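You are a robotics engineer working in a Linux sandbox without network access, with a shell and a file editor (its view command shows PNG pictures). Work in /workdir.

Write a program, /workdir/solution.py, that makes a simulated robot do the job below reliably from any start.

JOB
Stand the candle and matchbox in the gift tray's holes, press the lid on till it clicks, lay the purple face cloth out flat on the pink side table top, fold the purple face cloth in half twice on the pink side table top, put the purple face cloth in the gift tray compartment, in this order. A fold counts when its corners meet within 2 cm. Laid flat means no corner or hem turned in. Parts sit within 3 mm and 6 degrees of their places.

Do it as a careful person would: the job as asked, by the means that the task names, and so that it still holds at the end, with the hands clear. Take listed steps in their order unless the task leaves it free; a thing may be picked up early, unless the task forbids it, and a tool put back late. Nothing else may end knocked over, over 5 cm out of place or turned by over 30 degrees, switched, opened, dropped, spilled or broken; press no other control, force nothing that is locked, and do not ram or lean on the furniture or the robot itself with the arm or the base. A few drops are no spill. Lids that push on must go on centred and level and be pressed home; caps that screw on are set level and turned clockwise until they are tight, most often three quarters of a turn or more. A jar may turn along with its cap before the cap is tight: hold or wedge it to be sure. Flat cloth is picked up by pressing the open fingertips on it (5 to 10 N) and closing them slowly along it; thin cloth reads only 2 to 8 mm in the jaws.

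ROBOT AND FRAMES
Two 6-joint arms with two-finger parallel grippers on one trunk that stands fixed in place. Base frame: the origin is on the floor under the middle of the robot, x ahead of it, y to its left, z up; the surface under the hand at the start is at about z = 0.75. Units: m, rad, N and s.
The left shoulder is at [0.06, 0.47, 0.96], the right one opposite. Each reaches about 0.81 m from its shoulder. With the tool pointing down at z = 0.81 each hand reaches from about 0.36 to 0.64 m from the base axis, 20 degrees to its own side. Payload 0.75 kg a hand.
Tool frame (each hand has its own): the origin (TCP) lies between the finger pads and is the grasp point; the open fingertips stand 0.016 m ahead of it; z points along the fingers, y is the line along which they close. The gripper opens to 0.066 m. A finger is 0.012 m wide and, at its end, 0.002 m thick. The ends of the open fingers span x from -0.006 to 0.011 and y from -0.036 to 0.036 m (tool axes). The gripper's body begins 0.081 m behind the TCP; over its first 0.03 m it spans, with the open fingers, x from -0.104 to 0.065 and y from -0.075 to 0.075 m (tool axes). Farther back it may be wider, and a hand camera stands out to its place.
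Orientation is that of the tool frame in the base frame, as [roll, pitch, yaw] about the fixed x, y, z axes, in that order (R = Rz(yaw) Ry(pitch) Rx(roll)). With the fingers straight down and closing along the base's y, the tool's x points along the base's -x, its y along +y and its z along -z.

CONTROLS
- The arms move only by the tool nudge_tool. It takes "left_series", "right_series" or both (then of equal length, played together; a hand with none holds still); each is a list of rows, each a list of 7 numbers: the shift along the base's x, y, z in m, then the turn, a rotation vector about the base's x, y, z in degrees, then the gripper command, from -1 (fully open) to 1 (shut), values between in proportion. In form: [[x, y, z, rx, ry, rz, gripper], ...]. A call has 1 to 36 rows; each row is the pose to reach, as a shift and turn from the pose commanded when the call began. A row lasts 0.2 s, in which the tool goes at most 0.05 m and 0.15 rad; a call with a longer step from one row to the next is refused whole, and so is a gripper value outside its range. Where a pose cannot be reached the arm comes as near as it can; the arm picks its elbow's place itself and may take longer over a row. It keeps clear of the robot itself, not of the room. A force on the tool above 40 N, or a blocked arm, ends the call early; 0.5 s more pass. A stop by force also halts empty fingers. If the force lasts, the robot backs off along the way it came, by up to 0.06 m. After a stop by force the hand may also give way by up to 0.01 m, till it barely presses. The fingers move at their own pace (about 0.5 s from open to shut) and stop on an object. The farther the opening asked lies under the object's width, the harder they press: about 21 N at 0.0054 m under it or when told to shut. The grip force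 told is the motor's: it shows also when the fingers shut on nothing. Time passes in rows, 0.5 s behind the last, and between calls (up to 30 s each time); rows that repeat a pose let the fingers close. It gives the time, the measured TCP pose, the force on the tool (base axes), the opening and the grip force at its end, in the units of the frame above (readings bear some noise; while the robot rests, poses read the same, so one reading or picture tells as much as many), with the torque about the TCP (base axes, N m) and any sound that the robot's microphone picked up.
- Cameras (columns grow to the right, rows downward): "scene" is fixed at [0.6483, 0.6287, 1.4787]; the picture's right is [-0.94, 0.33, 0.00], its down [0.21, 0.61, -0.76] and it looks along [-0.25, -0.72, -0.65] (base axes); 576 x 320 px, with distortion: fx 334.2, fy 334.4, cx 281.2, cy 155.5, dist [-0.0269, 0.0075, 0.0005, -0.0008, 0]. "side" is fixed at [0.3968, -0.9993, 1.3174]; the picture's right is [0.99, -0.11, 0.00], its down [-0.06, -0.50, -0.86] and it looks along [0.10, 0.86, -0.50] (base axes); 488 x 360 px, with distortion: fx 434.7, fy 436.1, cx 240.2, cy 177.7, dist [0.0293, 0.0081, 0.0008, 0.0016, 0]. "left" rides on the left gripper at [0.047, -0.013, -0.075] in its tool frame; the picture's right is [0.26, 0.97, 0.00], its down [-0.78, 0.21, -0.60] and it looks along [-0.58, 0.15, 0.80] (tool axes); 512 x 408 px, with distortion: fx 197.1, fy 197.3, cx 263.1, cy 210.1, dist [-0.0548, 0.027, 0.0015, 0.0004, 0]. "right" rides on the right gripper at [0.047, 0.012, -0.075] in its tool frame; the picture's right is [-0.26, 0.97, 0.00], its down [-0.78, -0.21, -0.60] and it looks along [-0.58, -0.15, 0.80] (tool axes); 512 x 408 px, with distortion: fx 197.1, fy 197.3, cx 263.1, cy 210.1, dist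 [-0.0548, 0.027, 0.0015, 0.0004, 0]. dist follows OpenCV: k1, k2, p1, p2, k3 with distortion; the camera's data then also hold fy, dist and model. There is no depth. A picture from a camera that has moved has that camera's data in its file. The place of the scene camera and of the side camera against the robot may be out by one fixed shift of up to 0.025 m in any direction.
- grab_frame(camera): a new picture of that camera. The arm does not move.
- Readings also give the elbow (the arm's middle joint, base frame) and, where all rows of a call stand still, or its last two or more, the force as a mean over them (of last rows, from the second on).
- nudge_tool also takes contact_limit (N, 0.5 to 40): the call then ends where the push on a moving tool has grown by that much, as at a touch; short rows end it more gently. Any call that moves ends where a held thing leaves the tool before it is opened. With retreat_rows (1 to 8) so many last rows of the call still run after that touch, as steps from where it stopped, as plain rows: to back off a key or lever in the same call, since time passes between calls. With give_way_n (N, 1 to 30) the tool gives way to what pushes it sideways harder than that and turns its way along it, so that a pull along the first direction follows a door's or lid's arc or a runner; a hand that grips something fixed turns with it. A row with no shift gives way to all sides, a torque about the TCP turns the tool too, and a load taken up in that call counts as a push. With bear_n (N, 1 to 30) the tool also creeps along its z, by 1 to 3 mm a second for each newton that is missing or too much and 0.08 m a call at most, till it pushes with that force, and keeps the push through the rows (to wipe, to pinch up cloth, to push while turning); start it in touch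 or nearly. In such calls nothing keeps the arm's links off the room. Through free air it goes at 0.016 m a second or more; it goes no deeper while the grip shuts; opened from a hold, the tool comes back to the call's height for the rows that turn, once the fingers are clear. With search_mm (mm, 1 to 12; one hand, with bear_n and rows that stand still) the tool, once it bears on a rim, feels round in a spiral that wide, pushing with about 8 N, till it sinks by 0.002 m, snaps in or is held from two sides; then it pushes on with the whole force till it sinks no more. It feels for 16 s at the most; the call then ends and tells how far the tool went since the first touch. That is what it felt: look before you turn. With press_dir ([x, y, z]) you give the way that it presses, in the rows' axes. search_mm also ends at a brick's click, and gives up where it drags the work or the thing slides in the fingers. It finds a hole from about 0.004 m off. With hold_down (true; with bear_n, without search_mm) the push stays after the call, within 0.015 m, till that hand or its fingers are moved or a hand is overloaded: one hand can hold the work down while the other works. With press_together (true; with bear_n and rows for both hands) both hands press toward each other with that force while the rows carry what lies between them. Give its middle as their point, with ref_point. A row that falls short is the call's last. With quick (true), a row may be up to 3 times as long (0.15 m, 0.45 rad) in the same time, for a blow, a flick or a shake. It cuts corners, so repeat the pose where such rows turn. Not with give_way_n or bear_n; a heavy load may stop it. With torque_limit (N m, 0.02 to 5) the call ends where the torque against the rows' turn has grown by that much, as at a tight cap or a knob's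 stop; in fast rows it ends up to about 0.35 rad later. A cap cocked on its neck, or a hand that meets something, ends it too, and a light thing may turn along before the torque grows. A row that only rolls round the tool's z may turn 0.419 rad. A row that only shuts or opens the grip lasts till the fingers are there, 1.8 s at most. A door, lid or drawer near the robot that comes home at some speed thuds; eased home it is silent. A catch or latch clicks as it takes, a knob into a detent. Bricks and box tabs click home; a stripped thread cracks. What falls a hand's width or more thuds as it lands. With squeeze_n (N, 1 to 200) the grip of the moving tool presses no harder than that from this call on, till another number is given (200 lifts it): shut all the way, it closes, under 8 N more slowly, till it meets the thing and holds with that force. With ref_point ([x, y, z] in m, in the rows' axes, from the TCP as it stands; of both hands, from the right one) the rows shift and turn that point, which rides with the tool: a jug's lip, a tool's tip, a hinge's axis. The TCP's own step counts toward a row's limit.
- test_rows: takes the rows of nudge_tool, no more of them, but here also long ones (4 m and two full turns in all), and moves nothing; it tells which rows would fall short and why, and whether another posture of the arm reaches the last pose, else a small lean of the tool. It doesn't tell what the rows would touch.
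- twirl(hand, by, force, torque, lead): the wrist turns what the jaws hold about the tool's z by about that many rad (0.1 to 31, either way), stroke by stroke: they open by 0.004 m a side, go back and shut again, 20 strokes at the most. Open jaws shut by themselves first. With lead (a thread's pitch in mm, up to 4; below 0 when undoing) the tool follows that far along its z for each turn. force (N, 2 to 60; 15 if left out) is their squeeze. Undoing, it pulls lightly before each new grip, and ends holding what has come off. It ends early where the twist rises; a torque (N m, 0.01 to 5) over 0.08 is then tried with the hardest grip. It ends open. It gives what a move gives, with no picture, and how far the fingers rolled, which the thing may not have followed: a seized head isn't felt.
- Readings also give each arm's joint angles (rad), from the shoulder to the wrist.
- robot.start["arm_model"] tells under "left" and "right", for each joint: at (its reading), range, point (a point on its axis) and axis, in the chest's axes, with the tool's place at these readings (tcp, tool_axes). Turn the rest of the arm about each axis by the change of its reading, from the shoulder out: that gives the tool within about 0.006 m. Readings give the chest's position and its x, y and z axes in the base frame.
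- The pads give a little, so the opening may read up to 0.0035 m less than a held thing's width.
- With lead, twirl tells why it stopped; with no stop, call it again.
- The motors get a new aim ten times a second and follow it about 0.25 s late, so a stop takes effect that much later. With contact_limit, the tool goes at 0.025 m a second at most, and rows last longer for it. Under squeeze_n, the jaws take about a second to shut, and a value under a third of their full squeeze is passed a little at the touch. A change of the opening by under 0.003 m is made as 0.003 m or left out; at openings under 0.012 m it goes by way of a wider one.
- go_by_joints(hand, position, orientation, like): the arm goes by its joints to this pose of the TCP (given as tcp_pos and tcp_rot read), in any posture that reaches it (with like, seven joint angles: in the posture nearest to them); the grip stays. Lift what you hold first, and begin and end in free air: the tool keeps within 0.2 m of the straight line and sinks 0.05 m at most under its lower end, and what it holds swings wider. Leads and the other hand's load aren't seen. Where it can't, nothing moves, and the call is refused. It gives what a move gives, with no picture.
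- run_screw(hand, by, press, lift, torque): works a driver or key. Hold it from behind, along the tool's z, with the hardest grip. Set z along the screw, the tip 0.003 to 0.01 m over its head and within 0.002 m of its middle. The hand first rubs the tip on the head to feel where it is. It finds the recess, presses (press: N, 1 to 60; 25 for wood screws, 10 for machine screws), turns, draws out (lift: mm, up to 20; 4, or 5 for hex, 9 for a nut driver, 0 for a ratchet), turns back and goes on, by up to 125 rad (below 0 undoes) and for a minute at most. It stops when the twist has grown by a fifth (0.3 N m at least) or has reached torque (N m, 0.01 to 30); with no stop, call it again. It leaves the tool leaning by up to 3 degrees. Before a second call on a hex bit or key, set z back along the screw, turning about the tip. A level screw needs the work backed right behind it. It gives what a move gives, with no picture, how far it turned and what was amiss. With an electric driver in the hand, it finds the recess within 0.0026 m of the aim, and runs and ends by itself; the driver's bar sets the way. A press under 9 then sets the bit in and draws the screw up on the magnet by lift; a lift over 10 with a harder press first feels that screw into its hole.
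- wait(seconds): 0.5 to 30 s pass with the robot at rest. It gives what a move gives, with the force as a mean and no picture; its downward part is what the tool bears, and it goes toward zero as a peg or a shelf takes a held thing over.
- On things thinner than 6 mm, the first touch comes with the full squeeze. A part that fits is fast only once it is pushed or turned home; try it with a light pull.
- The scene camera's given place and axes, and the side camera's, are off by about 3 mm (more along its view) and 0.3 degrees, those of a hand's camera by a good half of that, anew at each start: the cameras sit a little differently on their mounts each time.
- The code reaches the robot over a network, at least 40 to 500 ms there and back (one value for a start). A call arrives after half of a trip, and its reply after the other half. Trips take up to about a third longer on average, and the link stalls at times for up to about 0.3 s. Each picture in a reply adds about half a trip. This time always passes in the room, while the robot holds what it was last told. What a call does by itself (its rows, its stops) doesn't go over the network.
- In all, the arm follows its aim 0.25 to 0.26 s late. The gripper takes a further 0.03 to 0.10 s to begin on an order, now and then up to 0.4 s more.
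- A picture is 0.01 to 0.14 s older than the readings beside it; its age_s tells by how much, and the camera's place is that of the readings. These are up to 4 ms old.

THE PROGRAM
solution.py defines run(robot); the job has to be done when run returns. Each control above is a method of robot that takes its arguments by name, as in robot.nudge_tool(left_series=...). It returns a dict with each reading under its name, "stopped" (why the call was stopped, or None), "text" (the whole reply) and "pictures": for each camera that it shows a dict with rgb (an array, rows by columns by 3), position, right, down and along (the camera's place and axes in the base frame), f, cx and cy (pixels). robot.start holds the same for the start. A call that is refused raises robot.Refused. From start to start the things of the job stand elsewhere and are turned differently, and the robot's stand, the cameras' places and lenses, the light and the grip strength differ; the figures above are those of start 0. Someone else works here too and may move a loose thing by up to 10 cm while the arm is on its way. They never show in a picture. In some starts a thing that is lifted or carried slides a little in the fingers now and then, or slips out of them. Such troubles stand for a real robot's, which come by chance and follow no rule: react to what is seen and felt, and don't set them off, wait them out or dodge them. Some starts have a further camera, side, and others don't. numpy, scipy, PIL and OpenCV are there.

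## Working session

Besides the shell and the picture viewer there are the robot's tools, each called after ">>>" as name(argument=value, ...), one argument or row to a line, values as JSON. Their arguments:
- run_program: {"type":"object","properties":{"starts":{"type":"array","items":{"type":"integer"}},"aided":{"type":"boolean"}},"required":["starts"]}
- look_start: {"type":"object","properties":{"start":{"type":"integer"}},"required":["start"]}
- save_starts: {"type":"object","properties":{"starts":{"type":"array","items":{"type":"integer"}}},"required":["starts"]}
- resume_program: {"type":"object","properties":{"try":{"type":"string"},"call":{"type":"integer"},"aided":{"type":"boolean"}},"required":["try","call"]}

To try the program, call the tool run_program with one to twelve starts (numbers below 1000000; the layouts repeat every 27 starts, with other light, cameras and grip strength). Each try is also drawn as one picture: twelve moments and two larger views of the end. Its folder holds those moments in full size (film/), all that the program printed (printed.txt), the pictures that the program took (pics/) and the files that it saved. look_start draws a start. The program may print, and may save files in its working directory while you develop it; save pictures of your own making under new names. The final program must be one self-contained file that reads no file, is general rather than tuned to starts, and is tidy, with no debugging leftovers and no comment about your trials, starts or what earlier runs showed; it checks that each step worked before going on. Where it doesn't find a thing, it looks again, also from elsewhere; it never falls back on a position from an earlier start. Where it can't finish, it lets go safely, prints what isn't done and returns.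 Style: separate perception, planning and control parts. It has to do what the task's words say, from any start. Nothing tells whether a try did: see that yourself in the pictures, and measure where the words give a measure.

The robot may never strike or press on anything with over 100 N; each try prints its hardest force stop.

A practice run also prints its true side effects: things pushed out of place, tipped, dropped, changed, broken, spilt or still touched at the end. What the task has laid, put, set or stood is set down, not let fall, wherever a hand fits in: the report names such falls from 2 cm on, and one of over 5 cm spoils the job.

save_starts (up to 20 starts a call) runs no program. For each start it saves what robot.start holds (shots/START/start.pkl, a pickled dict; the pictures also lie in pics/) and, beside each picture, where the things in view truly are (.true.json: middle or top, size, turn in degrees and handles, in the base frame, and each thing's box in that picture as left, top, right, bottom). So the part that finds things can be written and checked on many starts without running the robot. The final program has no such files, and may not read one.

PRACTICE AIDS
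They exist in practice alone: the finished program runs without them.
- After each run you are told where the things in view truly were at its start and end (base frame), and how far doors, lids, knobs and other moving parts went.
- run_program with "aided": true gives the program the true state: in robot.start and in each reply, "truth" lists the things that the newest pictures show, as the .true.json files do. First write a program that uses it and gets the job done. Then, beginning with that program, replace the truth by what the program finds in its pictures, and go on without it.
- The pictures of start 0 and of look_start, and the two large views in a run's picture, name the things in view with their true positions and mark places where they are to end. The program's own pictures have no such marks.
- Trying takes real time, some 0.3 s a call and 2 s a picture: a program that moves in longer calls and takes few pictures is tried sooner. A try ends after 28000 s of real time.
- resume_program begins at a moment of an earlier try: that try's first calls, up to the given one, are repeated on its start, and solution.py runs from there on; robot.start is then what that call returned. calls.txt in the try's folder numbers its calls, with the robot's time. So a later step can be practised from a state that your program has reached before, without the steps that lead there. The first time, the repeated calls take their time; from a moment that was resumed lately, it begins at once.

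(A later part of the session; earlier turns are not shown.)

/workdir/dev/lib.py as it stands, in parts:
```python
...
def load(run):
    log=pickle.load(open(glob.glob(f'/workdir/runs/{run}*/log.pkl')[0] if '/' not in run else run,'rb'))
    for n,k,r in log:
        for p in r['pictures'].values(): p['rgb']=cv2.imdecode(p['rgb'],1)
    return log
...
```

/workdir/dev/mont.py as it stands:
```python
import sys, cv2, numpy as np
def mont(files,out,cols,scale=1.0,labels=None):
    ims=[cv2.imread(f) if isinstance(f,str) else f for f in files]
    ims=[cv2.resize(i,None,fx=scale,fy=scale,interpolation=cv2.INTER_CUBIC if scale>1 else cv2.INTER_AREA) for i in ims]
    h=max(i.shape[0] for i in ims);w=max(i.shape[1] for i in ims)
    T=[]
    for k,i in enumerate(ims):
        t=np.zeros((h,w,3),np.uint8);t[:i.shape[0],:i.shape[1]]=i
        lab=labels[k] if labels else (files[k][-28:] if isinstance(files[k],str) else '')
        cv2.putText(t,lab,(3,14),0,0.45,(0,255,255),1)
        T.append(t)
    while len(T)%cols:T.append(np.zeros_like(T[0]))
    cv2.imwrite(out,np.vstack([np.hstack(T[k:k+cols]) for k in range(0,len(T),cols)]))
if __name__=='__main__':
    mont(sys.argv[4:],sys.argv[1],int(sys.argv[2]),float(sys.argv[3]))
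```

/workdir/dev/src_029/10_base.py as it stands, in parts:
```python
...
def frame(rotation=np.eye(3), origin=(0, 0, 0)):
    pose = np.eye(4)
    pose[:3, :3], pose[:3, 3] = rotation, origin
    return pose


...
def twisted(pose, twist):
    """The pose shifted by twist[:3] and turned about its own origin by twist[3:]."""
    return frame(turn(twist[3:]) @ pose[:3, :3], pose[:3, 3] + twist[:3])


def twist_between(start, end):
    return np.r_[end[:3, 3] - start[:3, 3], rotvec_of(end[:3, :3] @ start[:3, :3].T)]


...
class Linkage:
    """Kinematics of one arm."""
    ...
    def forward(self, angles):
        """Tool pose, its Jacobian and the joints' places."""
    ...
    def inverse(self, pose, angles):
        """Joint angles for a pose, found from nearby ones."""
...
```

```bash
cd /workdir; sed -n '/R candle/,/#135/p' runs/030_start84/trace.txt | cut -c1-220 | sed -E 's/ -> \[[^]]*\]//' | head -120
```

```text
R candle  57 [-1,0,31] 0
  #58 t90.7 r n7 [  16.8 -113.1  110.8] g-1.00 F[-5.7, -1.5, -1.8] w0.0658 0.1   
  #59 grab_frame {'camera': 'right'}
TRACK lid tray 1.00 ('[0.8,1.3,0,0,0,0]', 'est-true', '[0.9,2,0]')
TRACK matchbox tray 1.00 ('[0.7,-0.2,0,0,0,-81.6]', 'est-true', '[0.8,1.1,0.5]')
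GRASP matchbox lean 0.00 yaw 55 gap 0.031 room 0.067
  #60 t94.5 r n9 [  -9.1    1.4 -161.2] g0.06 F[1.3, 0.3, 2.3] w0.0309 0.0   
  #61 grab_frame {'camera': 'right'}
TRACK matchbox tray 0.98 ('[1,-0.8,0,0,0,-16.6]', 'est-true', '[1.6,-0.2,0.5]')
  #62 t97.0 r n4 [  3.2   1.1 -66.9] g0.06 F[1.0, -1.0, 2.9] w0.0309 0.0   
SETTLED [1.1,-0.2,-1.5,-3.7,-0.1,3]
SETTLED [1.1,-0.2,-1.5,-3.7,-0.1,3]
  #63 grab_frame {'camera': 'right'}
TRACK matchbox tray 0.97 ('[0.9,0.6,0,0,0,9.1]', 'est-true', '[2,0.2,0.5]')
  #64 t99.0 r n1 [7.4 0.7 3.2] g0.06 F[-4.4, -0.9, 1.1] w0.0309 0.0   
SETTLED [-0.2,0.9,0.6,1.2,-2.4,3.8]
  #65 t100.4 r n2 [ -6.2  -0.  -27.4] g0.06 F[0.5, -0.5, 1.7] w0.0309 0.0   
SETTLED [-0.5,0.4,1.3,2.2,2,-2.5]
  #66 grab_frame {'camera': 'right'}
TRACK matchbox tray 1.00 ('[0.4,0,0,0,0,-8.2]', 'est-true', '[2.3,0.1,0.4]')
SETTLED [0.1,-0.4,1.4,0.9,5.9,-11.8]
  #67 t103.2 r n3 [0. 0. 0.] g1.00 F[-0.1, 0.1, 1.5] w0.0138 27.6   
  #68 grab_frame {'camera': 'right'}
TRACK matchbox tray 1.00 ('[-0.4,0.2,0,0,0,3.4]', 'est-true', '[1.8,-0.7,-0.6]')
  #69 t107.8 r n14 [-93.7 128.4  38.9] g1.00 F[0.6, 0.0, 2.7] w0.0138 27.4   
  #70 grab_frame {'camera': 'right'}
JAWS matchbox [0.1,0.6,21.2] est-true [0.5,0.5,-0.2]
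  #71 t109.8 r n1 [  0.1  -0.1 -10.8] g1.00 F[0.8, 0.8, 2.2] w0.0138 27.5   
SETTLED [0.3,0,-0.3,1.9,-4.4,2.2]
  #72 grab_frame {'camera': 'right'}
JAWS matchbox [0.1,-0.2,3.6] est-true [0.5,0,0]
  #73 t111.8 r n1 [ 1.2  0.3 -3.1] g1.00 F[-1.4, 0.2, 1.2] w0.0138 27.9   
  #74 t113.1 r n1 [3.2 4.4 9.9] g1.00 F[4.3, 1.0, -2.4] w0.0138 27.3   
  #75 t114.3 r n1 [ -8.6  -2.9 -11.7] g1.00 F[-0.5, -0.2, 1.9] w0.0138 27.7   
  #76 t115.5 r n1 [17.   5.  15.4] g1.00 F[-0.6, 0.3, -3.2] w0.0138 27.5   
SETTLED [-3.7,-2.4,-2.8,-2,13.3,1.6]
  #77 t117.5 r n5 [-14.   -8.1 -26.9] g1.00 F[-1.6, -2.9, 13.1] w0.014 28.0   
  #78 t119.3 r n4 [ -0.2  -0.1 -13.3] g1.00 F[-6.0, -6.2, 27.1] w0.0138 27.3   
  #79 t121.3 r n5 [0. 0. 0.] g1.00 F[0.5, 0.0, 4.1] w0.0138 27.6 {'bear_n': 5, 'press_dir': [0, 0, -1]}  
  #80 grab_frame {'camera': 'right'}
R SLIP matchbox [-1.5,-1.9,-284.2] est-true [0.5,1.2,0.3]
R nothome matchbox 80
  #81 t124.4 r n5 [ 4.2  2.1 30.7] g1.00 F[0.5, 0.3, -3.6] w0.0138 27.3   
  #82 grab_frame {'camera': 'right'}
JAWS matchbox [-0.3,0,-18.2] est-true [0.4,0,0.1]
  #83 t127.1 r n5 [-8.2  5.8 -9.3] g1.00 F[-0.7, -0.8, 2.1] w0.0138 27.4   
  #84 grab_frame {'camera': 'right'}
JAWS matchbox [-0.2,0.2,-3.4] est-true [-0.2,-1.3,-0.4]
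  #85 t129.1 r n1 [ 8.1  7.  -1.4] g1.00 F[-2.7, -2.3, 1.4] w0.0138 27.7   
  #86 t130.3 r n1 [-10.   -4.9  -5.5] g1.00 F[1.5, 0.7, 1.3] w0.0138 27.8   
  #87 t131.5 r n1 [12.4  4.3 15. ] g1.00 F[-1.5, -0.3, -3.6] w0.0138 27.4   
SETTLED [-1.4,-1.3,-1.9,1.5,1.5,-2.8]
  #88 grab_frame {'camera': 'right'}
JAWS matchbox [0,-0.2,-1.4] est-true [0,-0.6,0.3]
  #89 t133.6 r n1 [ -8.7  -8.6 -18.4] g1.00 F[-1.2, 0.4, 1.1] w0.0138 27.7   
  #90 t134.8 r n1 [4.5 5.9 4.6] g1.00 F[-4.0, -3.4, 1.1] w0.0138 27.5   
  #91 t136.0 r n1 [-2.6  0.1  5.2] g1.00 F[3.4, 2.8, -2.1] w0.0138 27.2   
  #92 t137.2 r n1 [-0.6  2.7 -6.4] g1.00 F[-3.5, -3.7, 1.0] w0.0138 26.7   
SETTLED [0.6,-0.2,-0.1,-3.6,0.6,0.9]
  #93 t139.0 r n4 [ -3.2  -4.5 -14.7] g1.00 F[-0.6, -0.9, 12.4] w0.0138 27.4   
  #94 t140.8 r n4 [ -0.3  -0.1 -15.7] g1.00 F[-2.4, -5.0, 26.5] w0.0138 28.0   
  #95 t142.8 r n5 [0. 0. 0.] g1.00 F[2.4, -0.7, 4.3] w0.0138 27.6 {'bear_n': 5, 'press_dir': [0, 0, -1]}  
  #96 grab_frame {'camera': 'right'}
R SLIP matchbox [-2.1,-0.5,-329.9] est-true [1.1,0.4,-1.3]
R nothome matchbox 96
  #97 t145.9 r n5 [ 3.2  3.1 32.9] g1.00 F[-0.2, 0.1, -2.6] w0.0138 27.4   
  #98 grab_frame {'camera': 'right'}
JAWS matchbox [-0.2,-0.2,-28.7] est-true [-4,0.6,-0.7]
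  #99 t148.7 r n5 [ -2.9   0.8 -14.2] g1.00 F[0.5, -1.3, 0.8] w0.0138 27.8   
  #100 grab_frame {'camera': 'right'}
JAWS matchbox [0,0,6.2] est-true [-5.1,-1.4,-3]
  #101 t150.7 r n1 [9.2 5.1 0. ] g1.00 F[-3.3, -3.2, 1.3] w0.0138 28.2   
  #102 t151.9 r n1 [-4.5 -4.9  4.8] g1.00 F[3.5, 4.2, -2.6] w0.0138 27.4   
  #103 t153.1 r n1 [-1.  -3.1 -9.5] g1.00 F[0.5, 0.9, 1.5] w0.0138 27.2   
SETTLED [0.6,1.6,1.1,-0.8,2.7,0.9]
  #104 grab_frame {'camera': 'right'}
JAWS matchbox [0,0,-1] est-true [-6,-1.5,-3.1]
  #105 t155.2 r n1 [6.  5.5 3.3] g1.00 F[-3.4, -2.9, 1.3] w0.0138 27.7   
  #106 t156.3 r n1 [-6.   1.5  2.4] g1.00 F[4.0, 3.7, -2.4] w0.0138 28.1   
  #107 t157.5 r n1 [-0.4 -2.4  2.1] g1.00 F[2.7, 3.7, -2.8] w0.0138 27.7   
  #108 t158.7 r n1 [ 2.8  4.9 -9.1] g1.00 F[-3.1, -3.7, 0.5] w0.0138 28.0   
SETTLED [-1.2,-2,1.5,-3.8,5,-5.4]
  #109 t160.5 r n4 [ -4.5  -9.3 -12. ] g1.00 F[-1.2, 2.1, 13.3] w0.0138 27.6   
  #110 t161.9 r n2 [ 5.1  7.2 20.9] g1.00 F[-0.3, -0.3, -2.4] w0.0138 27.2   
  #111 grab_frame {'camera': 'right'}
JAWS matchbox [0,-0.2,-5.7] est-true [-6.1,-1.9,-4]
  #112 t163.9 r n1 [4.1 0.4 5.4] g1.00 F[-0.7, 0.1, -3.7] w0.0138 27.4   
  #113 t165.1 r n1 [ -3.7   1.5 -10.9] g1.00 F[-1.0, -1.0, 1.7] w0.0138 27.3   
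  #114 t166.3 r n1 [-9.8 -7.8 -2.1] g1.00 F[0.9, 0.0, 1.5] w0.0138 28.1   
SETTLED [4.6,3.4,0.9,15,-13.7,2.9]
  #115 grab_frame {'camera': 'right'}
JAWS matchbox [0,-0.2,-7.8] est-true [-5.7,-1,-3.4]
  #116 t168.3 r n1 [13.6  7.2 -0. ] g1.00 F[-3.1, -2.7, 2.6] w0.0138 27.2   
  #117 t169.5 r n1 [-8.7 -8.  -1.7] g1.00 F[0.9, 0.7, 0.2] w0.0138 27.9   
  #118 t170.7 r n1 [ 8.7 11.2 13. ] g1.00 F[0.4, -0.6, -3.1] w0.0138 27.2   
  #119 t172.0 r n1 [ -2.6  -3.4 -13.1] g1.00 F[-2.5, -3.4, 0.9] w0.0138 27.4   
SETTLED [-1,-2.4,2,-5.3,0.2,-2.3]
  #120 t173.8 r n4 [ -4.5  -8.2 -11. ] g1.00 F[-1.2, 2.3, 12.0] w0.0138 27.7   
  #121 t175.3 r n2 [ 0.5  2.  18.7] g1.00 F[3.3, 3.2, -3.2] w0.0138 28.1   
  #122 grab_frame {'camera': 'right'}
JAWS matchbox [0,-0.2,-6.6] est-true [-6.6,-1.4,-3.3]
  #123 t177.3 r n1 [-0.2  2.8  4.5] g1.00 F[2.2, 2.8, -2.8] w0.0138 27.2   
  #124 t178.4 r n1 [-1.2  3.4 -1.6] g1.00 F[2.8, 3.7, -3.5] w0.0138 27.5   
SETTLED [0.2,-0.9,0.1,0.2,3.7,-1.7]
  #125 grab_frame {'camera': 'right'}
JAWS matchbox [0,0.3,17.6] est-true [-1.5,-3.3,-6.1]
  #126 t180.4 r n1 [-3.7 -0.9  1. ] g1.00 F[3.3, 4.0, -2.9] w0.0138 27.6   
  #127 t181.6 r n1 [-4.9 -3.7 -8.7] g1.00 F[0.1, 0.0, 2.0] w0.0138 27.2   
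  #128 t182.8 r n1 [ 3.4  2.8 -2.1] g1.00 F[0.3, 0.9, 1.0] w0.0138 27.6   
  #129 t184.0 r n1 [ 6.4  5.1 13.2] g1.00 F[0.6, -0.1, -3.2] w0.0138 28.5   
SETTLED [-2.2,-3,-2.3,-4.4,6.5,2.6]
  #130 t186.0 r n5 [ -7.3 -10.3 -25.3] g1.00 F[-0.1, 1.7, 9.8] w0.0138 28.2   
  #131 t187.8 r n4 [ -0.1  -0.  -13.9] g1.00 F[-1.7, -2.6, 13.8] w0.014 27.3   
  #132 t189.8 r n5 [0. 0. 0.] g1.00 F[0.9, -0.1, 5.5] w0.0138 28.4 {'bear_n': 5, 'press_dir': [0, 0, -1]}  
  #133 grab_frame {'camera': 'right'}
R SLIP matchbox [-0.8,-0.9,-343.1] est-true [-1.2,-2.9,-6.1]
R nothome matchbox 133
  #134 t193.0 r n6 [ 2.3  3.1 37.6] g1.00 F[1.3, 1.5, -2.2] w0.0138 27.7   
  #135 grab_frame {'camera': 'right'}
```

```bash
cd /workdir; cat dev/src/22_parts.py; ls runs/030_start84/pics | tr '\n' ' ' | head -c 1500
```

```text
class Solid:
    """A convex part about its middle: its shape and its colours. One without contrasts goes by any edge."""

    name, size, corners, is_round = "", None, None, True
    contrast = inner_contrast = None

    def colours(self, view, plain):
        """Masks of the colour that gives the part away, and of all that it may show."""
        raise NotImplementedError

    def hull(self, view, pose):
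        """The corners that make up the silhouette, in their order."""
        corners = carry(pose, self.corners)
        return corners[cv2.convexHull(view.project(corners).astype(np.float32), returnPoints=False)[:, 0]]

    def silhouette(self, view, pose):
        return view.region(self.hull(view, pose))

    def inner_edges(self, eye):
        """Points on the border of the telling colour inside the silhouette, with their outward directions."""
        return np.zeros((2, 0, 3))

    def edges(self, view, pose):
        """Points, tangents and outward directions of edges, and which of them lie inside the silhouette."""
        hull = self.hull(view, pose)
        runs = np.roll(hull, -1, axis=0) - hull
        counts = np.maximum(1, np.linalg.norm(view.project(hull + runs) - view.project(hull), axis=1) // 2.5).astype(int)
        shares = np.concatenate([(np.arange(count) + 0.5) / count for count in counts])[:, None]
        hull, runs = np.repeat(hull, counts, axis=0), np.repeat(runs, counts, axis=0)
        points = hull + shares * runs
        inner, outwards = self.inner_edges(carry(invert(pose), view.pose[:3, 3]))
        return (np.r_[points, carry(pose, inner)], np.r_[unit(runs), np.cross(UP, outwards) @ pose[:3, :3].T],
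                np.r_[unit(points - pose[:3, 3]), outwards @ pose[:3, :3].T], np.arange(len(points) + len(inner)) >= len(points))

    def lowest(self, pose):
        return carry(pose, self.corners)[:, 2].min()

    def standing(self):
        """The rotations in which it may stand, in steps."""
        return [turn(UP * yaw) for yaw in ([0] if self.is_round else np.radians(np.arange(0, 180, 12)))]

    def sunk(self, depth):
        """What shows of the part when its foot is that deep in a hole."""
        rest = copy(self)
        rest.corners = np.maximum(self.corners, [-1, -1, depth - self.size[2] / 2])
        return rest

    def resting(self, xy, rotation, height=0.0):
        """The pose in which the part, so turned, rests at a height over the table."""
        return frame(rotation, at_height(xy, height - self.lowest(frame(rotation))))


def circle(radius, z):
    return np.c_[radius * heading(np.linspace(0, 2 * np.pi, 72, endpoint=False)).T, np.full(72, z)]


class Candle(Solid):
    name, size = "candle", np.array([0.056, 0.056, 0.052])
    contrast, inner_contrast = (0.5, 1.0, 0.0, 0.0), (0.3, -1.0, 0.0, 0.0)
    corners = np.r_[circle(0.0276, -0.026), circle(0.028, 0.0127), circle(0.0261, 0.026)]
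    bore, wax_top = 0.0248, 0.0178

    def colours(self, view, plain):
        return view.wax, ~plain & ~view.card

    def inner_edges(self, eye):
        """The border of the wax as seen through the tin's mouth."""
        levels, rings = (self.wax_top, self.size[2] / 2), []
        for z, other in (levels, levels[::-1]):
            ring = circle(self.bore, z)
            through = eye + (ring - eye) * (other - eye[2]) / (z - eye[2])
            rings.append(ring[(np.hypot(*through[:, :2].T) < self.bore) & (eye[2] > levels[1])])
        ring = np.concatenate(rings)
        return ring, unit(ring * [1, 1, 0])


class Lid(Solid):
    name, size = "lid", np.array([0.058, 0.058, 0.016])
    contrast = inner_contrast = (0.0, 1.0, 0.0, 0.0)
    corners = np.r_[circle(0.0284, -0.008), circle(0.0288, 0.0073)]

    def colours(self, view, plain):
        return view.gold, view.yellow & ~plain


class Matchbox(Solid):
    name, size, is_round = "matchbox", np.array([0.053, 0.015, 0.037]), False
    corners = np.r_[np.c_[rectangle([1, 1]), [-1] * 4], np.c_[rectangle([1, 1]), [1] * 4]] * size / 2

    def colours(self, view, plain):
        return view.card, ~plain & ~view.gold & ~view.wax

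    def inner_edges(self, eye):
        """Where the dark top meets the pale end that faces the eye."""
        out = np.array([np.sign(eye[0]), 0, 0])
        across = np.linspace(-0.8, 0.8, 16 * int(abs(eye[0]) > 0.6 * self.size[0]))
        return (out + UP + np.outer(across, [0, 1, 0])) * self.size / 2, np.tile(out, (len(across), 1))


CANDLE, MATCHBOX, LID = Candle(), Matchbox(), Lid()


class Sighting:
    """Evidence for one part in one view."""

    def __init__(self, view, solid, world):
        self.view, self.solid, self.world = copy(view), solid, world
        plain = view.pink | view.purple | (view.yellow & ~view.gold & world.tray_mask(view, 0.002))
        self.marks, own = solid.colours(view, plain)
        self.votes = np.float32(np.where(own, 1, -1) * ~view.hidden)
        if solid.contrast is None:
            self.view.hidden = np.zeros_like(view.hidden)

    def slide(self, pose, reach):
        """Shift a pose, level, to where its silhouette best covers the part's colours. Also gives a score."""
        view = self.view
        outline = view.project(self.solid.hull(view, pose))
        middle = view.project(pose[:3, 3])
        scale = view.focal[0] / np.linalg.norm(pose[:3, 3] - view.pose[:3, 3])
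        band, reach = int(0.003 * scale) + 2, int(reach * scale) + 1
        low = np.floor(outline.min(axis=0)) - band
        size = np.minimum(outline.max(axis=0) - low, 500).astype(int) + band + 2
        inside = cv2.fillConvexPoly(np.zeros(size[::-1], np.uint8), np.int32(16 * (outline - low)), 1, shift=4) > 0
        kernel = np.float32(np.where(inside, 1, -1) * grown(inside, band))
        patch = cv2.warpAffine(self.votes, np.c_[np.eye(2), reach - low], tuple(map(int, size + 2 * reach)))
        _, score, _, best = cv2.minMaxLoc(cv2.matchTemplate(patch, kernel, cv2.TM_CCORR))
        place = view.ground(middle + best - reach, pose[2, 3] - TABLE_Z)[0]
        return frame(pose[:3, :3], place), score / np.abs(kernel).sum()

    def refine(self, pose, spread, radii, axes=np.eye(3)):
        """Move the part's edges onto those of the picture; spread says how far it may shift along and turn about some axes.

        Returns the pose and the share of its visible edges that lie on one.
        """
        view, solid, start, stiffness = self.view, self.solid, pose, np.kron(np.eye(2), axes) / spread
        prior = stiffness @ stiffness.T
        for radius in radii:
            edges = solid.edges(view, pose)
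            points, tangents, outwards, inner = (values[view.sees(edges[0])] for values in edges)
            if len(points) < 12:
                return pose, 0.0
            normals = view.normals(points, tangents, outwards)
            contrast = solid.contrast and np.where(inner[:, None], solid.inner_contrast, solid.contrast)
            pixels, found = view.find_edges(points, normals, radius, contrast)
            if solid.contrast:
                found &= np.where(inner, sample(self.marks, pixels - 2 * normals) > 0.5,
                                  sample(self.votes, pixels + 2.5 * normals) < 0)
            local = carry(invert(pose), points)
            for _ in range(3):
                points = carry(pose, local)
                errors = np.sum((view.project(points) - pixels) * normals, axis=1)
                slopes = view.slopes(points, normals)
                jacobian = np.c_[slopes, np.cross(points - pose[:3, 3], slopes)]
                weighted = jacobian.T * found * robust_weights(errors, 0.7 * radius) / 1.5 ** 2
                pull = weighted @ errors + prior @ twist_between(start, pose)
                pose = twisted(pose, -np.linalg.solve(weighted @ jacobian + prior, pull))
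        return pose, np.mean(found & (np.abs(errors) < 1.2))

    def track(self, pose, reach, least=0.45):
        """The part's pose if it stands within reach of where it did, else None."""
        pose, score = self.slide(pose, reach)
        spin = 1e-4 if self.solid.is_round else 0.15
        pose, share = self.refine(pose, [0.005, 0.005, 1e-4, 1e-4, 1e-4, spin], (6, 4, 3, 2))
        return pose if score > 0.4 and share > least else None

    def in_jaws(self, pose, tool):
        """The pose of a held part, which can only have slid and swung between the pads."""
        spread = [0.003, 0.0003, 0.003, 0.005, 0.06, 0.005]
        best, share = self.refine(pose, spread, (3, 2), tool[:3, :3])
        for x, z, swing in product((-0.004, 0, 0.004), (0, 0.004, 0.008), (-0.2, 0, 0.2)) if share < 0.7 else []:
            moved = tool @ frame(turn([0, swing, 0]), (x, 0, z)) @ invert(tool) @ pose
            other, other_share = self.refine(moved, spread, (6, 3, 2), tool[:3, :3])
            if other_share > share + 0.15:
                best, share = other, other_share - 0.15
        return best

    def search(self):
        """The pose of the part if it stands anywhere in the picture, else None."""
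        view, solid, world, best = self.view, self.solid, self.world, (0.55, None)
        for blob in blobs(self.marks & view.table & (self.votes != 0), 12)[:8]:
            spot = view.ground(np.argwhere(blob).mean(axis=0)[::-1], 0.75 * solid.size[2])[0]
            if not world.is_cluttered(at_height(spot[None]))[0] and carry(invert(world.table), spot)[1] < 0.2:
                for rotation in solid.standing():
                    pose, score = self.slide(solid.resting(spot, rotation, world.floor(spot)), 0.025)
                    best = max(best, (score, pose), key=lambda option: option[0])
        return None if best[1] is None else self.track(best[1], 0.003)
000_left.json 000_left.png 000_right.json 000_right.png 000_scene.json 000_scene.png 000_side.json 000_side.png 002_left.json 002_left.png 003_right.json 003_right.png 007_right.json 007_right.png 010_right.json 010_right.png 012_right.json 012_right.png 015_right.json 015_right.png 017_right.json 017_right.png 020_right.json 020_right.png 023_right.json 023_right.png 026_right.json 026_right.png 029_right.json 029_right.png 031_right.json 031_right.png 037_right.json 037_right.png 041_right.json 041_right.png 046_right.json 046_right.png 048_right.json 048_right.png 051_right.json 051_right.png 055_right.json 055_right.png 066_right.json 066_right.png 071_right.json 071_right.png 073_right.json 073_right.png 076_right.json 076_right.png 078_right.json 078_right.png 082_right.json 082_right.png 084_right.json 084_right.png 087_right.json 087_right.png 089_right.json 089_right.png 099_right.json 099_right.png 101_right.json 101_right.png 103_right.json 103_right.png 108_right.json 108_right.png 117_right.json 117_right.png 120_right.json 120_right.png 122_right.json 122_right.png 127_right.json 127_right.png 135_right.json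 135_right.png 139_right.json 139_right.png 147_right.json 147_right.png 151_right.json 151_right.png 160_right.json 160_right.png 162_right.json 162_right.png 164_right.json 164_right.png 169_right.json 169_right.png 178_right.json 178_right.png 180_right.json 180_right.png 184_right.json 184_right.png 193_right.json 193_right.png 195_right.json 195_right.pn
```

```bash
cd /workdir; cat > dev/t69.py <<'EOF'
exec(open('/workdir/dev/lib.py').read())
def series(path,side='right'):
    log=pickle.load(open(path,'rb')); st=log[0][2]
    L=Linkage(st['arm_model'][side],frame(np.transpose(st['chest axes']),st['chest position']))
    Q=lambda r:np.array(r[side+'_joint angles'])[L.real]
    P=lambda r:frame(Rotation.from_euler('xyz',r[side+'_tcp_rot']).as_matrix(),r[side+'_tcp_pos'])
    out=[]; prev=st
    for n,(name,kw,r) in enumerate(log[1:],1):
        if side+'_tcp_pos' not in r: continue
        if name=='nudge_tool' and side+'_series' in kw:
            row=np.array(kw[side+'_series'][-1]); tw=np.r_[row[:3],np.radians(row[3:6])]
            q0=Q(prev); F=L.forward(q0)[0]; dc=L.inverse(twisted(F,tw),q0)-q0
            dm=L.inverse(twisted(F,twist_between(P(prev),P(r))),q0)-q0
            out.append(dict(n=n,dc=dc,dm=dm,dq=Q(r)-q0,free=not r['stopped'] and 'bear_n' not in kw and np.linalg.norm(r[side+'_wrist_force'])<8,size=np.linalg.norm(tw[:3]),rows=len(kw[side+'_series']),F=r[side+'_wrist_force'],q=Q(r)))
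        prev=r
    return out
if __name__=='__main__':
    S=series(f'/workdir/runs/{sys.argv[1]}/log.pkl'); f=lambda v:' '.join('%6.1f'%(x*1e3) for x in v)
    for s in S:
        if int(sys.argv[2])<=s['n']<=int(sys.argv[3]): print(s['n'],'F' if s['free'] else '-',s['rows'],'cmd',f(s['dc']),'| moved',f(s['dm']),'| dlag',f(s['dc']-s['dm']))
EOF
python3 dev/t69.py 030_start84 69 130
```

```text
69 F 14 cmd  412.9 -185.4  139.8    5.3   46.4 -189.0 | moved  412.8 -193.3  142.4   -1.3   48.0 -182.8 | dlag    0.2    7.9   -2.6    6.5   -1.6   -6.1
71 F 1 cmd  -11.9   22.5   14.6   30.5  -45.5  -21.4 | moved   -3.6   23.0   12.5   26.8  -40.8  -20.7 | dlag   -8.3   -0.5    2.1    3.7   -4.7   -0.6
73 F 1 cmd   -1.3    8.9    0.2    0.3  -12.4   -9.6 | moved   -6.8   10.5    3.5   13.4   -8.7  -21.8 | dlag    5.5   -1.5   -3.3  -13.1   -3.7   12.2
74 F 1 cmd   12.0  -28.9    2.2  -18.2  -10.2   27.6 | moved    3.8  -10.0    0.4  -16.4  -16.3   23.5 | dlag    8.2  -18.9    1.8   -1.9    6.1    4.1
75 F 1 cmd    1.0   31.9    1.4   15.2   17.5  -24.0 | moved    4.4    8.7    7.7   11.9   10.3  -16.2 | dlag   -3.4   23.3   -6.3    3.2    7.2   -7.9
76 F 1 cmd   -9.7  -26.8  -24.8  -13.8  -14.9   21.3 | moved   -0.2   -6.2  -14.8  -12.4   -3.0   16.7 | dlag   -9.5  -20.6  -10.0   -1.4  -11.9    4.6
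77 - 5 cmd   -3.1   57.8   33.0   18.0  -33.7  -26.8 | moved   -9.5   20.6   20.9    8.8  -34.0   -9.6 | dlag    6.4   37.2   12.1    9.2    0.3  -17.2
78 - 4 cmd    0.0   34.4    7.3    1.4  -41.8   -1.8 | moved   -4.0   22.4    0.8   -1.3  -24.9    0.7 | dlag    4.0   12.0    6.5    2.6  -16.9   -2.5
79 - 5 cmd    0.0    0.0    0.0    0.0    0.0    0.0 | moved    0.7   -1.2   -0.5    3.2   13.6   -2.0 | dlag   -0.7    1.2    0.5   -3.2  -13.6    2.0
81 F 5 cmd    0.0  -73.7  -24.2   -6.3   80.7   10.0 | moved    0.2  -52.1   -8.9   -3.8   74.3   -0.4 | dlag   -0.2  -21.6  -15.3   -2.5    6.4   10.4
83 F 5 cmd  151.4  130.5 -144.4 -263.5  250.1  311.1 | moved  151.5  109.4 -155.5 -261.5  255.8  298.9 | dlag   -0.1   21.1   11.1   -2.0   -5.8   12.1
85 F 1 cmd    2.2   17.3  -26.1   -8.6  -12.5   19.6 | moved    1.6   16.4  -15.3  -12.0  -11.4   13.2 | dlag    0.6    0.9  -10.8    3.4   -1.2    6.4
86 F 1 cmd    4.3   -0.3   28.5    8.9   -4.1   11.0 | moved    5.5    1.0   16.5    3.9   -5.4   22.2 | dlag   -1.3   -1.3   12.0    5.0    1.3  -11.2
87 F 1 cmd   -9.3  -25.9  -26.4   -9.5    9.9  -24.6 | moved   -0.6   -1.6  -15.7   -4.4    9.2  -13.2 | dlag   -8.7  -24.4  -10.7   -5.1    0.7  -11.4
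89 F 1 cmd   -2.5   35.9   27.9   -1.9  -23.8   19.9 | moved   -0.3    4.4   21.0   -6.4  -25.8    8.7 | dlag   -2.2   31.5    6.9    4.5    1.9   11.2
90 F 1 cmd    0.7    3.0  -28.6    9.6   18.0    1.6 | moved   -4.1    7.8  -20.2   13.3   20.6   -0.5 | dlag    4.8   -4.9   -8.4   -3.7   -2.6    2.0
91 F 1 cmd   11.4  -30.9   29.4  -17.9  -22.7    2.3 | moved    2.5  -10.1   14.2  -16.8  -18.1    2.2 | dlag    8.9  -20.8   15.2   -1.1   -4.6    0.0
92 F 1 cmd    1.7   30.4  -22.9   13.9   15.6   -1.4 | moved    1.7    2.2   -0.4    8.8    1.6   -0.9 | dlag    0.0   28.3  -22.5    5.1   13.9   -0.4
93 - 4 cmd   -0.1   28.6   20.7  -14.5  -36.5    9.4 | moved    3.6   18.9   -2.0  -11.6  -16.7    6.8 | dlag   -3.7    9.7   22.8   -2.9  -19.8    2.6
94 - 4 cmd    0.0   37.2    6.6   -7.8  -42.5   13.6 | moved   -6.1   20.5    9.0  -13.1  -24.0   13.8 | dlag    6.1   16.6   -2.4    5.3  -18.5   -0.2
95 - 5 cmd    0.0    0.0    0.0    0.0    0.0    0.0 | moved    1.2   -1.3    0.1    3.1    4.1   -0.1 | dlag   -1.2    1.3   -0.1   -3.1   -4.1    0.1
97 F 5 cmd   -0.1  -74.6  -21.9   15.6   76.6  -29.1 | moved    3.3  -52.8   -9.1   22.7   75.4  -30.1 | dlag   -3.5  -21.8  -12.8   -7.1    1.3    1.0
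99 F 5 cmd  117.5  213.8 -188.0 -174.2  311.7  189.1 | moved  118.8  183.1 -188.0 -174.3  308.5  175.0 | dlag   -1.3   30.7   -0.1    0.1    3.2   14.2
101 F 1 cmd  -15.5    7.4  -29.8    9.6  -10.5    4.5 | moved   -6.4   11.5  -22.3    3.1   -4.4    4.4 | dlag   -9.2   -4.2   -7.5    6.5   -6.1    0.1
102 F 1 cmd    0.7  -28.0   32.4   -1.1   -6.3    2.5 | moved   -0.1   -4.0   13.2    1.1   -1.9    1.4 | dlag    0.7  -24.0   19.2   -2.1   -4.4    1.0
103 F 1 cmd    0.5   27.5    0.2   -8.5   -3.7   -0.4 | moved   -0.5    0.1    9.5   -4.0  -12.4    4.5 | dlag    1.0   27.5   -9.2   -4.5    8.7   -4.9
105 F 1 cmd   -1.7    7.5  -32.5    0.3   15.7  -16.7 | moved   -1.1   10.0  -22.2   -2.9   16.2  -13.6 | dlag   -0.5   -2.5  -10.4    3.2   -0.5   -3.0
106 F 1 cmd    9.4  -26.9   30.1    9.5  -23.4   26.5 | moved   -0.6   -1.6   11.5    7.7  -19.6   13.9 | dlag   10.0  -25.2   18.5    1.7   -3.8   12.6
107 F 1 cmd    2.5   -0.0    0.1  -10.3   15.9  -15.5 | moved    0.5   -3.9    2.3   -4.5    9.0   -3.7 | dlag    2.0    3.9   -2.2   -5.8    6.9  -11.8
108 F 1 cmd    2.2   30.5  -20.8    0.1  -13.0   14.9 | moved    4.7    9.2   -5.5   -2.3   -9.9    3.0 | dlag   -2.5   21.3  -15.4    2.5   -3.1   11.9
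109 - 4 cmd   -9.4   20.6   23.7    0.9  -17.2    9.2 | moved    2.9    6.9    5.2   -5.0   -6.7   11.6 | dlag  -12.2   13.8   18.4    5.8  -10.5   -2.3
110 F 2 cmd   -0.2  -44.1  -21.4    9.0   28.7  -21.5 | moved   -3.6   -5.4   -6.6   11.2   21.0  -11.1 | dlag    3.3  -38.7  -14.8   -2.2    7.7  -10.4
112 F 1 cmd   -1.7   -6.4   -9.8  -11.3   11.9   -5.8 | moved   -1.5   -7.7   -8.8   -5.6   11.1   -9.6 | dlag   -0.2    1.3   -1.0   -5.7    0.8    3.8
113 F 1 cmd    9.7   28.3   -1.3    0.8  -10.9   18.7 | moved    0.3   -0.3   -2.4   -2.0  -13.7   11.3 | dlag    9.3   28.6    1.1    2.8    2.8    7.5
114 F 1 cmd    2.5    2.1   21.2   11.0   21.8  -19.1 | moved    4.3    3.6   13.0    7.2   21.3   -6.3 | dlag   -1.9   -1.5    8.2    3.8    0.6  -12.7
116 F 1 cmd   -8.7   10.7  -33.9  -16.5  -19.4   19.1 | moved    0.8   10.7  -18.3  -11.3  -15.4    9.3 | dlag   -9.5    0.0  -15.6   -5.2   -4.0    9.8
117 F 1 cmd   -1.2   -0.6   22.0   12.3   17.1  -17.7 | moved   -3.6    1.0    7.6   10.8    7.5   -6.8 | dlag    2.4   -1.6   14.4    1.6    9.5  -11.0
118 F 1 cmd    9.2  -24.9  -23.6  -14.9   -1.9   16.4 | moved    3.8   -6.7   -4.5  -12.3    1.5    3.4 | dlag    5.4  -18.3  -19.1   -2.6   -3.4   13.0
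119 F 1 cmd   -8.5   31.6   -0.1   14.0  -12.0  -14.8 | moved   -0.2   12.6   -6.3    8.7   -6.9   -2.6 | dlag   -8.3   19.0    6.2    5.3   -5.0  -12.2
120 - 4 cmd   -1.0   18.3   26.8  -11.6  -18.6   25.3 | moved    3.8    4.1   11.2  -12.0   -9.5   15.9 | dlag   -4.8   14.2   15.6    0.4   -9.1    9.4
121 F 2 cmd   -0.1  -45.7   -1.9    9.2   29.6  -22.1 | moved  -10.3  -10.4    2.2   12.5   14.6  -17.5 | dlag   10.2  -35.2   -4.1   -3.2   15.0   -4.7
123 F 1 cmd   12.5   -8.2   -0.9  -12.5    7.7   15.9 | moved    6.2   -9.4    0.9   -9.0    8.9    6.7 | dlag    6.3    1.2   -1.8   -3.5   -1.3    9.2
124 F 1 cmd    2.8   -0.5   -0.6   11.1  -11.4   -0.0 | moved    6.0    0.1   -1.0    2.7   -2.2    3.3 | dlag   -3.2   -0.6    0.4    8.4   -9.2   -3.3
126 F 1 cmd    1.2  -13.5   16.8    9.5   -9.0  -14.8 | moved    1.0  -16.5   20.1    9.7  -18.6   -1.3 | dlag    0.2    2.9   -3.3   -0.2    9.7  -13.4
127 F 1 cmd    3.6   29.2   -1.5    2.2   13.1   16.5 | moved    1.1    2.4    0.1    5.1   12.9    4.0 | dlag    2.5   26.8   -1.6   -2.9    0.2   12.5
128 F 1 cmd    1.5    1.7   -0.4  -10.2  -22.0    0.2 | moved    2.9    5.2    0.4   -6.4  -17.1    0.9 | dlag   -1.4   -3.5   -0.8   -3.8   -4.9   -0.7
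129 F 1 cmd   -8.5  -26.9  -21.1    9.7   14.2    0.5 | moved   -1.5   -2.4  -13.8    4.3   10.9    0.5 | dlag   -7.0  -24.5   -7.3    5.4    3.3   -0.0
130 - 5 cmd   -0.9   52.4   30.2   -9.7  -39.5    8.8 | moved   -0.8   19.3   16.6   -9.0  -27.5   10.7 | dlag   -0.1   33.2   13.7   -0.8  -12.1   -2.0
```

```bash
cd /workdir; python3 dev/t69.py 030_start79 20 95 | grep " F "| head -40; for s in 79 80 81 82 83 84 85 86 87 88 89 90; do echo $s $(grep -h SETTLED runs/030_start$s/trace.txt | head -30 | python3 -c "
import sys,re,numpy as np
v=[np.linalg.norm(eval(re.findall(r'\[.*?\]',l)[0])[:3]) for l in sys.stdin]; print(np.round(v,1).tolist())"); done
```

```text
21 F 3 cmd   -0.9   44.8  -22.6   11.7  -18.7    0.7 | moved   -0.8   20.8   -2.9    5.1  -28.6    6.6 | dlag   -0.1   24.0  -19.7    6.6    9.8   -5.8
23 F 1 cmd   -2.3    9.8   36.8    1.8  -35.0  -21.9 | moved   -1.1    8.3   21.0   10.8  -27.0  -18.7 | dlag   -1.2    1.4   15.8   -9.0   -8.0   -3.2
24 F 1 cmd   -0.8    1.8  -22.0  -15.2   -9.6   21.8 | moved   -2.1    1.8   -2.2  -13.3  -15.5   13.6 | dlag    1.3    0.0  -19.8   -2.0    5.9    8.2
25 F 1 cmd    1.0   -0.0   -1.2   11.3   17.4  -17.3 | moved    0.6    2.3   -3.5    3.7   15.0   -1.4 | dlag    0.4   -2.3    2.4    7.7    2.4  -15.9
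27 F 1 cmd    0.5   -0.5   31.3    0.9  -38.7   -4.0 | moved   -1.4    0.6    9.5   12.3  -27.8  -21.6 | dlag    1.9   -1.1   21.7  -11.4  -10.9   17.5
28 F 1 cmd    8.9    0.3    2.0  -18.6   -1.7   31.3 | moved    0.7    0.2    8.7  -18.5  -11.9   23.9 | dlag    8.2    0.1   -6.7   -0.1   10.2    7.4
29 F 1 cmd    1.1    0.8  -26.4   13.6   21.5  -17.7 | moved    0.4    1.0   -9.5    7.3   19.1   -2.3 | dlag    0.7   -0.2  -16.9    6.3    2.4  -15.4
30 F 1 cmd    0.5   -0.7   21.5    0.3  -18.1   -4.6 | moved    0.8   -0.9    3.0   -1.7  -11.0   -0.5 | dlag   -0.3    0.2   18.5    2.0   -7.1   -4.1
31 F 4 cmd   -0.1   22.1    7.6    1.1  -27.2   -2.8 | moved   -0.2   21.6    3.9    3.1  -27.5   -4.4 | dlag    0.1    0.5    3.7   -2.0    0.3    1.6
32 F 4 cmd   -0.0   25.7    7.7   -0.3  -33.4    0.4 | moved    0.1   22.3    7.5    1.8  -31.8   -2.5 | dlag   -0.1    3.4    0.1   -2.1   -1.6    2.8
35 F 3 cmd    0.0    0.0    0.0    0.0    0.0    0.0 | moved    1.2    4.5    1.6   -3.6   -3.9   -0.1 | dlag   -1.2   -4.5   -1.6    3.6    3.9    0.1
36 F 5 cmd    4.5 -178.9  -16.9    4.9  178.9   -7.4 | moved    4.7 -150.3   -7.2    8.2  177.3   -9.8 | dlag   -0.2  -28.6   -9.7   -3.3    1.5    2.5
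37 F 4 cmd  -30.6 -236.1  151.7    9.0  -75.8  -16.0 | moved  -22.6 -240.5  135.4    6.7  -72.7  -15.3 | dlag   -8.0    4.5   16.3    2.4   -3.0   -0.8
39 F 7 cmd -222.6 -151.5 -273.0  -12.9  722.9   33.4 | moved -228.7 -141.0 -280.8  -13.6  728.9   28.7 | dlag    6.1  -10.5    7.8    0.7   -6.0    4.7
41 F 7 cmd   10.8  219.5  363.6    9.6 -545.0 -192.6 | moved    6.7  184.1  377.9   19.1 -551.6 -194.6 | dlag    4.2   35.4  -14.3   -9.5    6.6    1.9
43 F 4 cmd   -9.3  146.3   48.3  -19.9 -203.9   35.3 | moved    0.1  140.9   45.5  -22.3 -199.9   35.5 | dlag   -9.4    5.4    2.9    2.4   -4.0   -0.2
44 F 1 cmd   -3.9    8.5   -0.7   18.2   -2.9  -28.8 | moved   -0.7   10.5   -0.8   12.3   -0.3  -18.7 | dlag   -3.2   -2.0    0.0    5.9   -2.6  -10.1
46 F 1 cmd   -1.9  -26.4  -23.4    1.2   10.6   -8.0 | moved    0.8   -2.9  -10.4   -0.1    9.3   -0.7 | dlag   -2.7  -23.5  -13.1    1.3    1.3   -7.3
47 F 1 cmd   -3.1   29.0   25.5    1.4  -20.5   -9.1 | moved  -10.3    4.1   11.5   10.7  -17.0  -22.0 | dlag    7.2   25.0   13.9   -9.2   -3.6   12.9
48 F 2 cmd   13.9   59.1   10.2  -17.7  -69.2   27.0 | moved    3.4   58.3   13.6  -11.6  -71.6   10.2 | dlag   10.4    0.8   -3.5   -6.1    2.4   16.8
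50 F 3 cmd    0.0    0.0    0.0    0.0    0.0    0.0 | moved    2.9    2.3    3.2   -3.5   -3.1    9.5 | dlag   -2.9   -2.3   -3.2    3.5    3.1   -9.5
52 F 13 cmd  358.0  -73.2  -80.3   14.5  148.5 -833.4 | moved  355.6  -73.2  -80.4   18.0  163.7 -829.0 | dlag    2.4   -0.0    0.1   -3.5  -15.2   -4.5
54 F 1 cmd   -8.5    9.8   56.7    0.4  -82.9   -8.8 | moved   -0.7    9.1   40.0    0.7  -80.4  -17.3 | dlag   -7.8    0.7   16.7   -0.2   -2.5    8.5
56 F 1 cmd   -1.9    9.4  -19.8   10.7   -3.6   -0.3 | moved    0.3   12.6    0.8    7.8  -15.6   -0.2 | dlag   -2.2   -3.2  -20.6    2.8   12.0   -0.0
57 F 1 cmd   -3.0  -27.9   -3.0   -9.9   20.2   -1.0 | moved   -7.8   -5.0   -4.2   -1.5   16.0   -6.1 | dlag    4.8  -22.9    1.2   -8.4    4.2    5.1
58 F 1 cmd   12.1   29.4   20.3   -1.1  -16.2   17.9 | moved    1.2    6.0    9.9   -2.4  -18.3   10.0 | dlag   10.9   23.4   10.4    1.2    2.1    7.9
59 F 1 cmd    3.9  -28.2  -27.5    8.9   23.2  -17.2 | moved    4.3   -5.1  -15.3    8.0   26.9   -8.4 | dlag   -0.3  -23.1  -12.2    1.0   -3.7   -8.8
60 F 5 cmd   -0.3   56.5   31.5  -12.8  -58.2   16.3 | moved    2.4   27.1   22.6  -14.0  -55.9   10.2 | dlag   -2.7   29.4    8.9    1.3   -2.3    6.1
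61 F 3 cmd   -0.0   25.4    5.7    0.7  -31.1   -1.0 | moved    0.2   22.4    4.0   -0.3  -25.3    1.2 | dlag   -0.2    3.0    1.7    1.0   -5.9   -2.1
64 F 3 cmd    0.0    0.0    0.0    0.0    0.0    0.0 | moved   -0.9    4.1    3.5    3.8   -3.0   -1.2 | dlag    0.9   -4.1   -3.5   -3.8    3.0    1.2
65 F 5 cmd   -6.3 -182.9  -59.6   -7.8  225.2   10.0 | moved    1.5 -170.2  -44.0   -9.7  227.5   16.7 | dlag   -7.8  -12.6  -15.6    1.8   -2.3   -6.7
66 F 11 cmd  -19.3 -332.3  248.4   25.7 -216.2  939.5 | moved   -4.2 -319.8  214.2  -41.3 -199.1 1003.8 | dlag  -15.1  -12.5   34.2   66.9  -17.1  -64.3
70 F 6 cmd    0.5  310.3  -15.4   -0.2 -207.8    0.7 | moved    1.7  295.4  -12.8   -2.3 -209.3    8.5 | dlag   -1.2   14.9   -2.6    2.1    1.5   -7.8
72 F 4 cmd    8.2  111.4   -5.7    1.0 -119.8  -17.7 | moved    0.6  104.1   27.4    2.0 -131.1  -10.8 | dlag    7.6    7.4  -33.1   -1.1   11.3   -7.0
75 F 1 cmd   -0.4  -26.2   -5.4   11.6  -18.1  -19.6 | moved    1.3   -2.8    0.4   14.6  -20.1   -6.8 | dlag   -1.7  -23.4   -5.8   -3.0    2.0  -12.8
76 F 1 cmd   -8.5   -0.9    0.2  -18.6   17.7   14.9 | moved    0.8   -1.6   -1.0  -16.2   10.4    2.0 | dlag   -9.3    0.7    1.2   -2.4    7.4   12.9
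81 F 14 cmd  153.6 -702.0 1036.2   -0.2 -340.1   -2.6 | moved  141.5 -689.6 1020.5    3.9 -338.0   -5.8 | dlag   12.1  -12.4   15.6   -4.1   -2.1    3.2
83 F 1 cmd    3.8   59.9   -1.0   -9.0   -8.2  -14.8 | moved    1.0   30.1    5.1   -5.1   -9.2  -11.3 | dlag    2.8   29.8   -6.1   -3.9    1.0   -3.5
84 F 1 cmd    3.4    3.4  -22.3    9.9   -3.0   23.7 | moved    1.9    3.2   -3.4    4.3    0.4   11.3 | dlag    1.5    0.2  -18.9    5.6   -3.3   12.4
86 F 1 cmd    1.2   10.8   -8.3   -8.9   14.5  -14.1 | moved    1.0    7.5   -3.6   -9.3    5.6    1.9 | dlag    0.1    3.3   -4.6    0.4    9.0  -16.0
79 [1.4, 1.4, 1.3, 1.3, 1.0, 1.3, 0.5, 1.9, 1.9, 2.0, 1.8, 2.6, 0.3, 2.4, 1.7, 1.7, 0.9, 2.0, 1.6, 0.7, 2.1, 1.2, 1.4, 4.6, 1.4]
80 [2.9, 2.9, 1.1, 2.6, 2.8, 1.5, 1.7, 1.9, 1.9, 1.6, 2.1, 2.5, 2.9, 2.6, 1.8, 1.8, 1.4, 1.4, 1.6, 3.4, 1.7, 0.8, 0.7, 0.8, 1.8, 1.5, 0.6, 1.8, 0.5]
81 [1.2, 1.2, 1.6, 2.4, 1.7, 4.5, 3.6, 1.9, 1.9, 1.5, 1.0, 1.2, 1.9, 1.6, 0.7, 0.7, 1.6, 2.8, 2.7, 2.3, 4.0, 3.3, 0.8, 2.7, 1.8]
82 [1.4, 1.4, 1.2, 1.1, 1.0, 3.1, 0.7, 1.5, 1.5, 1.9, 1.1, 1.1, 1.8, 3.6, 1.3, 1.3, 1.4, 3.3, 6.0, 2.8, 0.6, 2.1, 2.2, 0.7, 1.0, 1.7, 1.2, 2.7, 1.5, 3.5]
83 [1.2, 1.2, 1.0, 2.4, 2.6, 0.8, 0.6, 1.5, 1.5, 1.0, 0.7, 0.9, 2.0, 2.5, 1.6, 1.6, 0.9, 0.9, 1.5, 2.4, 2.9, 0.6, 0.8, 0.7, 1.0, 4.0, 2.2, 0.8, 1.5, 1.9]
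84 [3.6, 2.0, 1.1, 6.5, 2.0, 1.4, 0.9, 1.9, 1.9, 1.1, 1.4, 1.5, 0.4, 5.2, 2.7, 0.6, 2.0, 2.8, 5.8, 3.3, 0.9, 4.4, 4.3, 2.6, 0.4, 3.6, 1.0, 2.4, 1.3, 1.5]
85 [2.3, 2.3, 1.0, 0.6, 0.7, 1.7, 0.7, 1.4, 1.4, 1.5, 1.9, 1.6, 2.2, 2.5, 1.4, 1.4, 0.8, 0.8, 1.3, 2.8, 1.1, 0.6, 2.8, 3.7, 0.3, 1.0, 0.9]
86 [1.6, 1.6, 1.7, 0.9, 0.7, 1.7, 2.5, 1.1, 1.1, 1.3, 1.4, 2.0, 0.9, 1.9, 2.6, 2.6, 6.4, 4.7, 2.0, 1.6, 1.3, 3.1, 0.9, 3.5, 1.0]
87 [3.3, 2.1, 1.2, 1.2, 1.0, 1.7, 2.2, 1.9, 1.4, 1.8, 1.8, 1.5, 1.2, 1.9, 2.4, 2.2, 1.9, 1.9, 1.7, 1.4, 1.5, 3.7, 1.8, 1.7, 0.3, 1.2, 1.4]
88 [1.9, 1.9, 1.2, 3.3, 1.6, 0.8, 0.6, 1.9, 1.9, 1.6, 3.6, 2.8, 0.8, 0.7, 1.8, 1.8, 3.5, 2.5, 0.4, 0.8, 1.2, 1.5, 0.9, 1.1, 0.6]
89 [2.6, 2.6, 2.0, 2.0, 1.8, 1.8, 1.7, 1.3, 1.3, 2.0, 3.1, 1.1]
90 [6.8, 8.4, 1.2, 1.4, 1.9, 0.9, 2.2, 0.6, 0.6, 1.2, 0.9, 1.1, 4.2, 2.8, 1.3, 1.3, 1.2, 1.2, 1.3, 3.3, 1.7, 1.7, 1.3]
```

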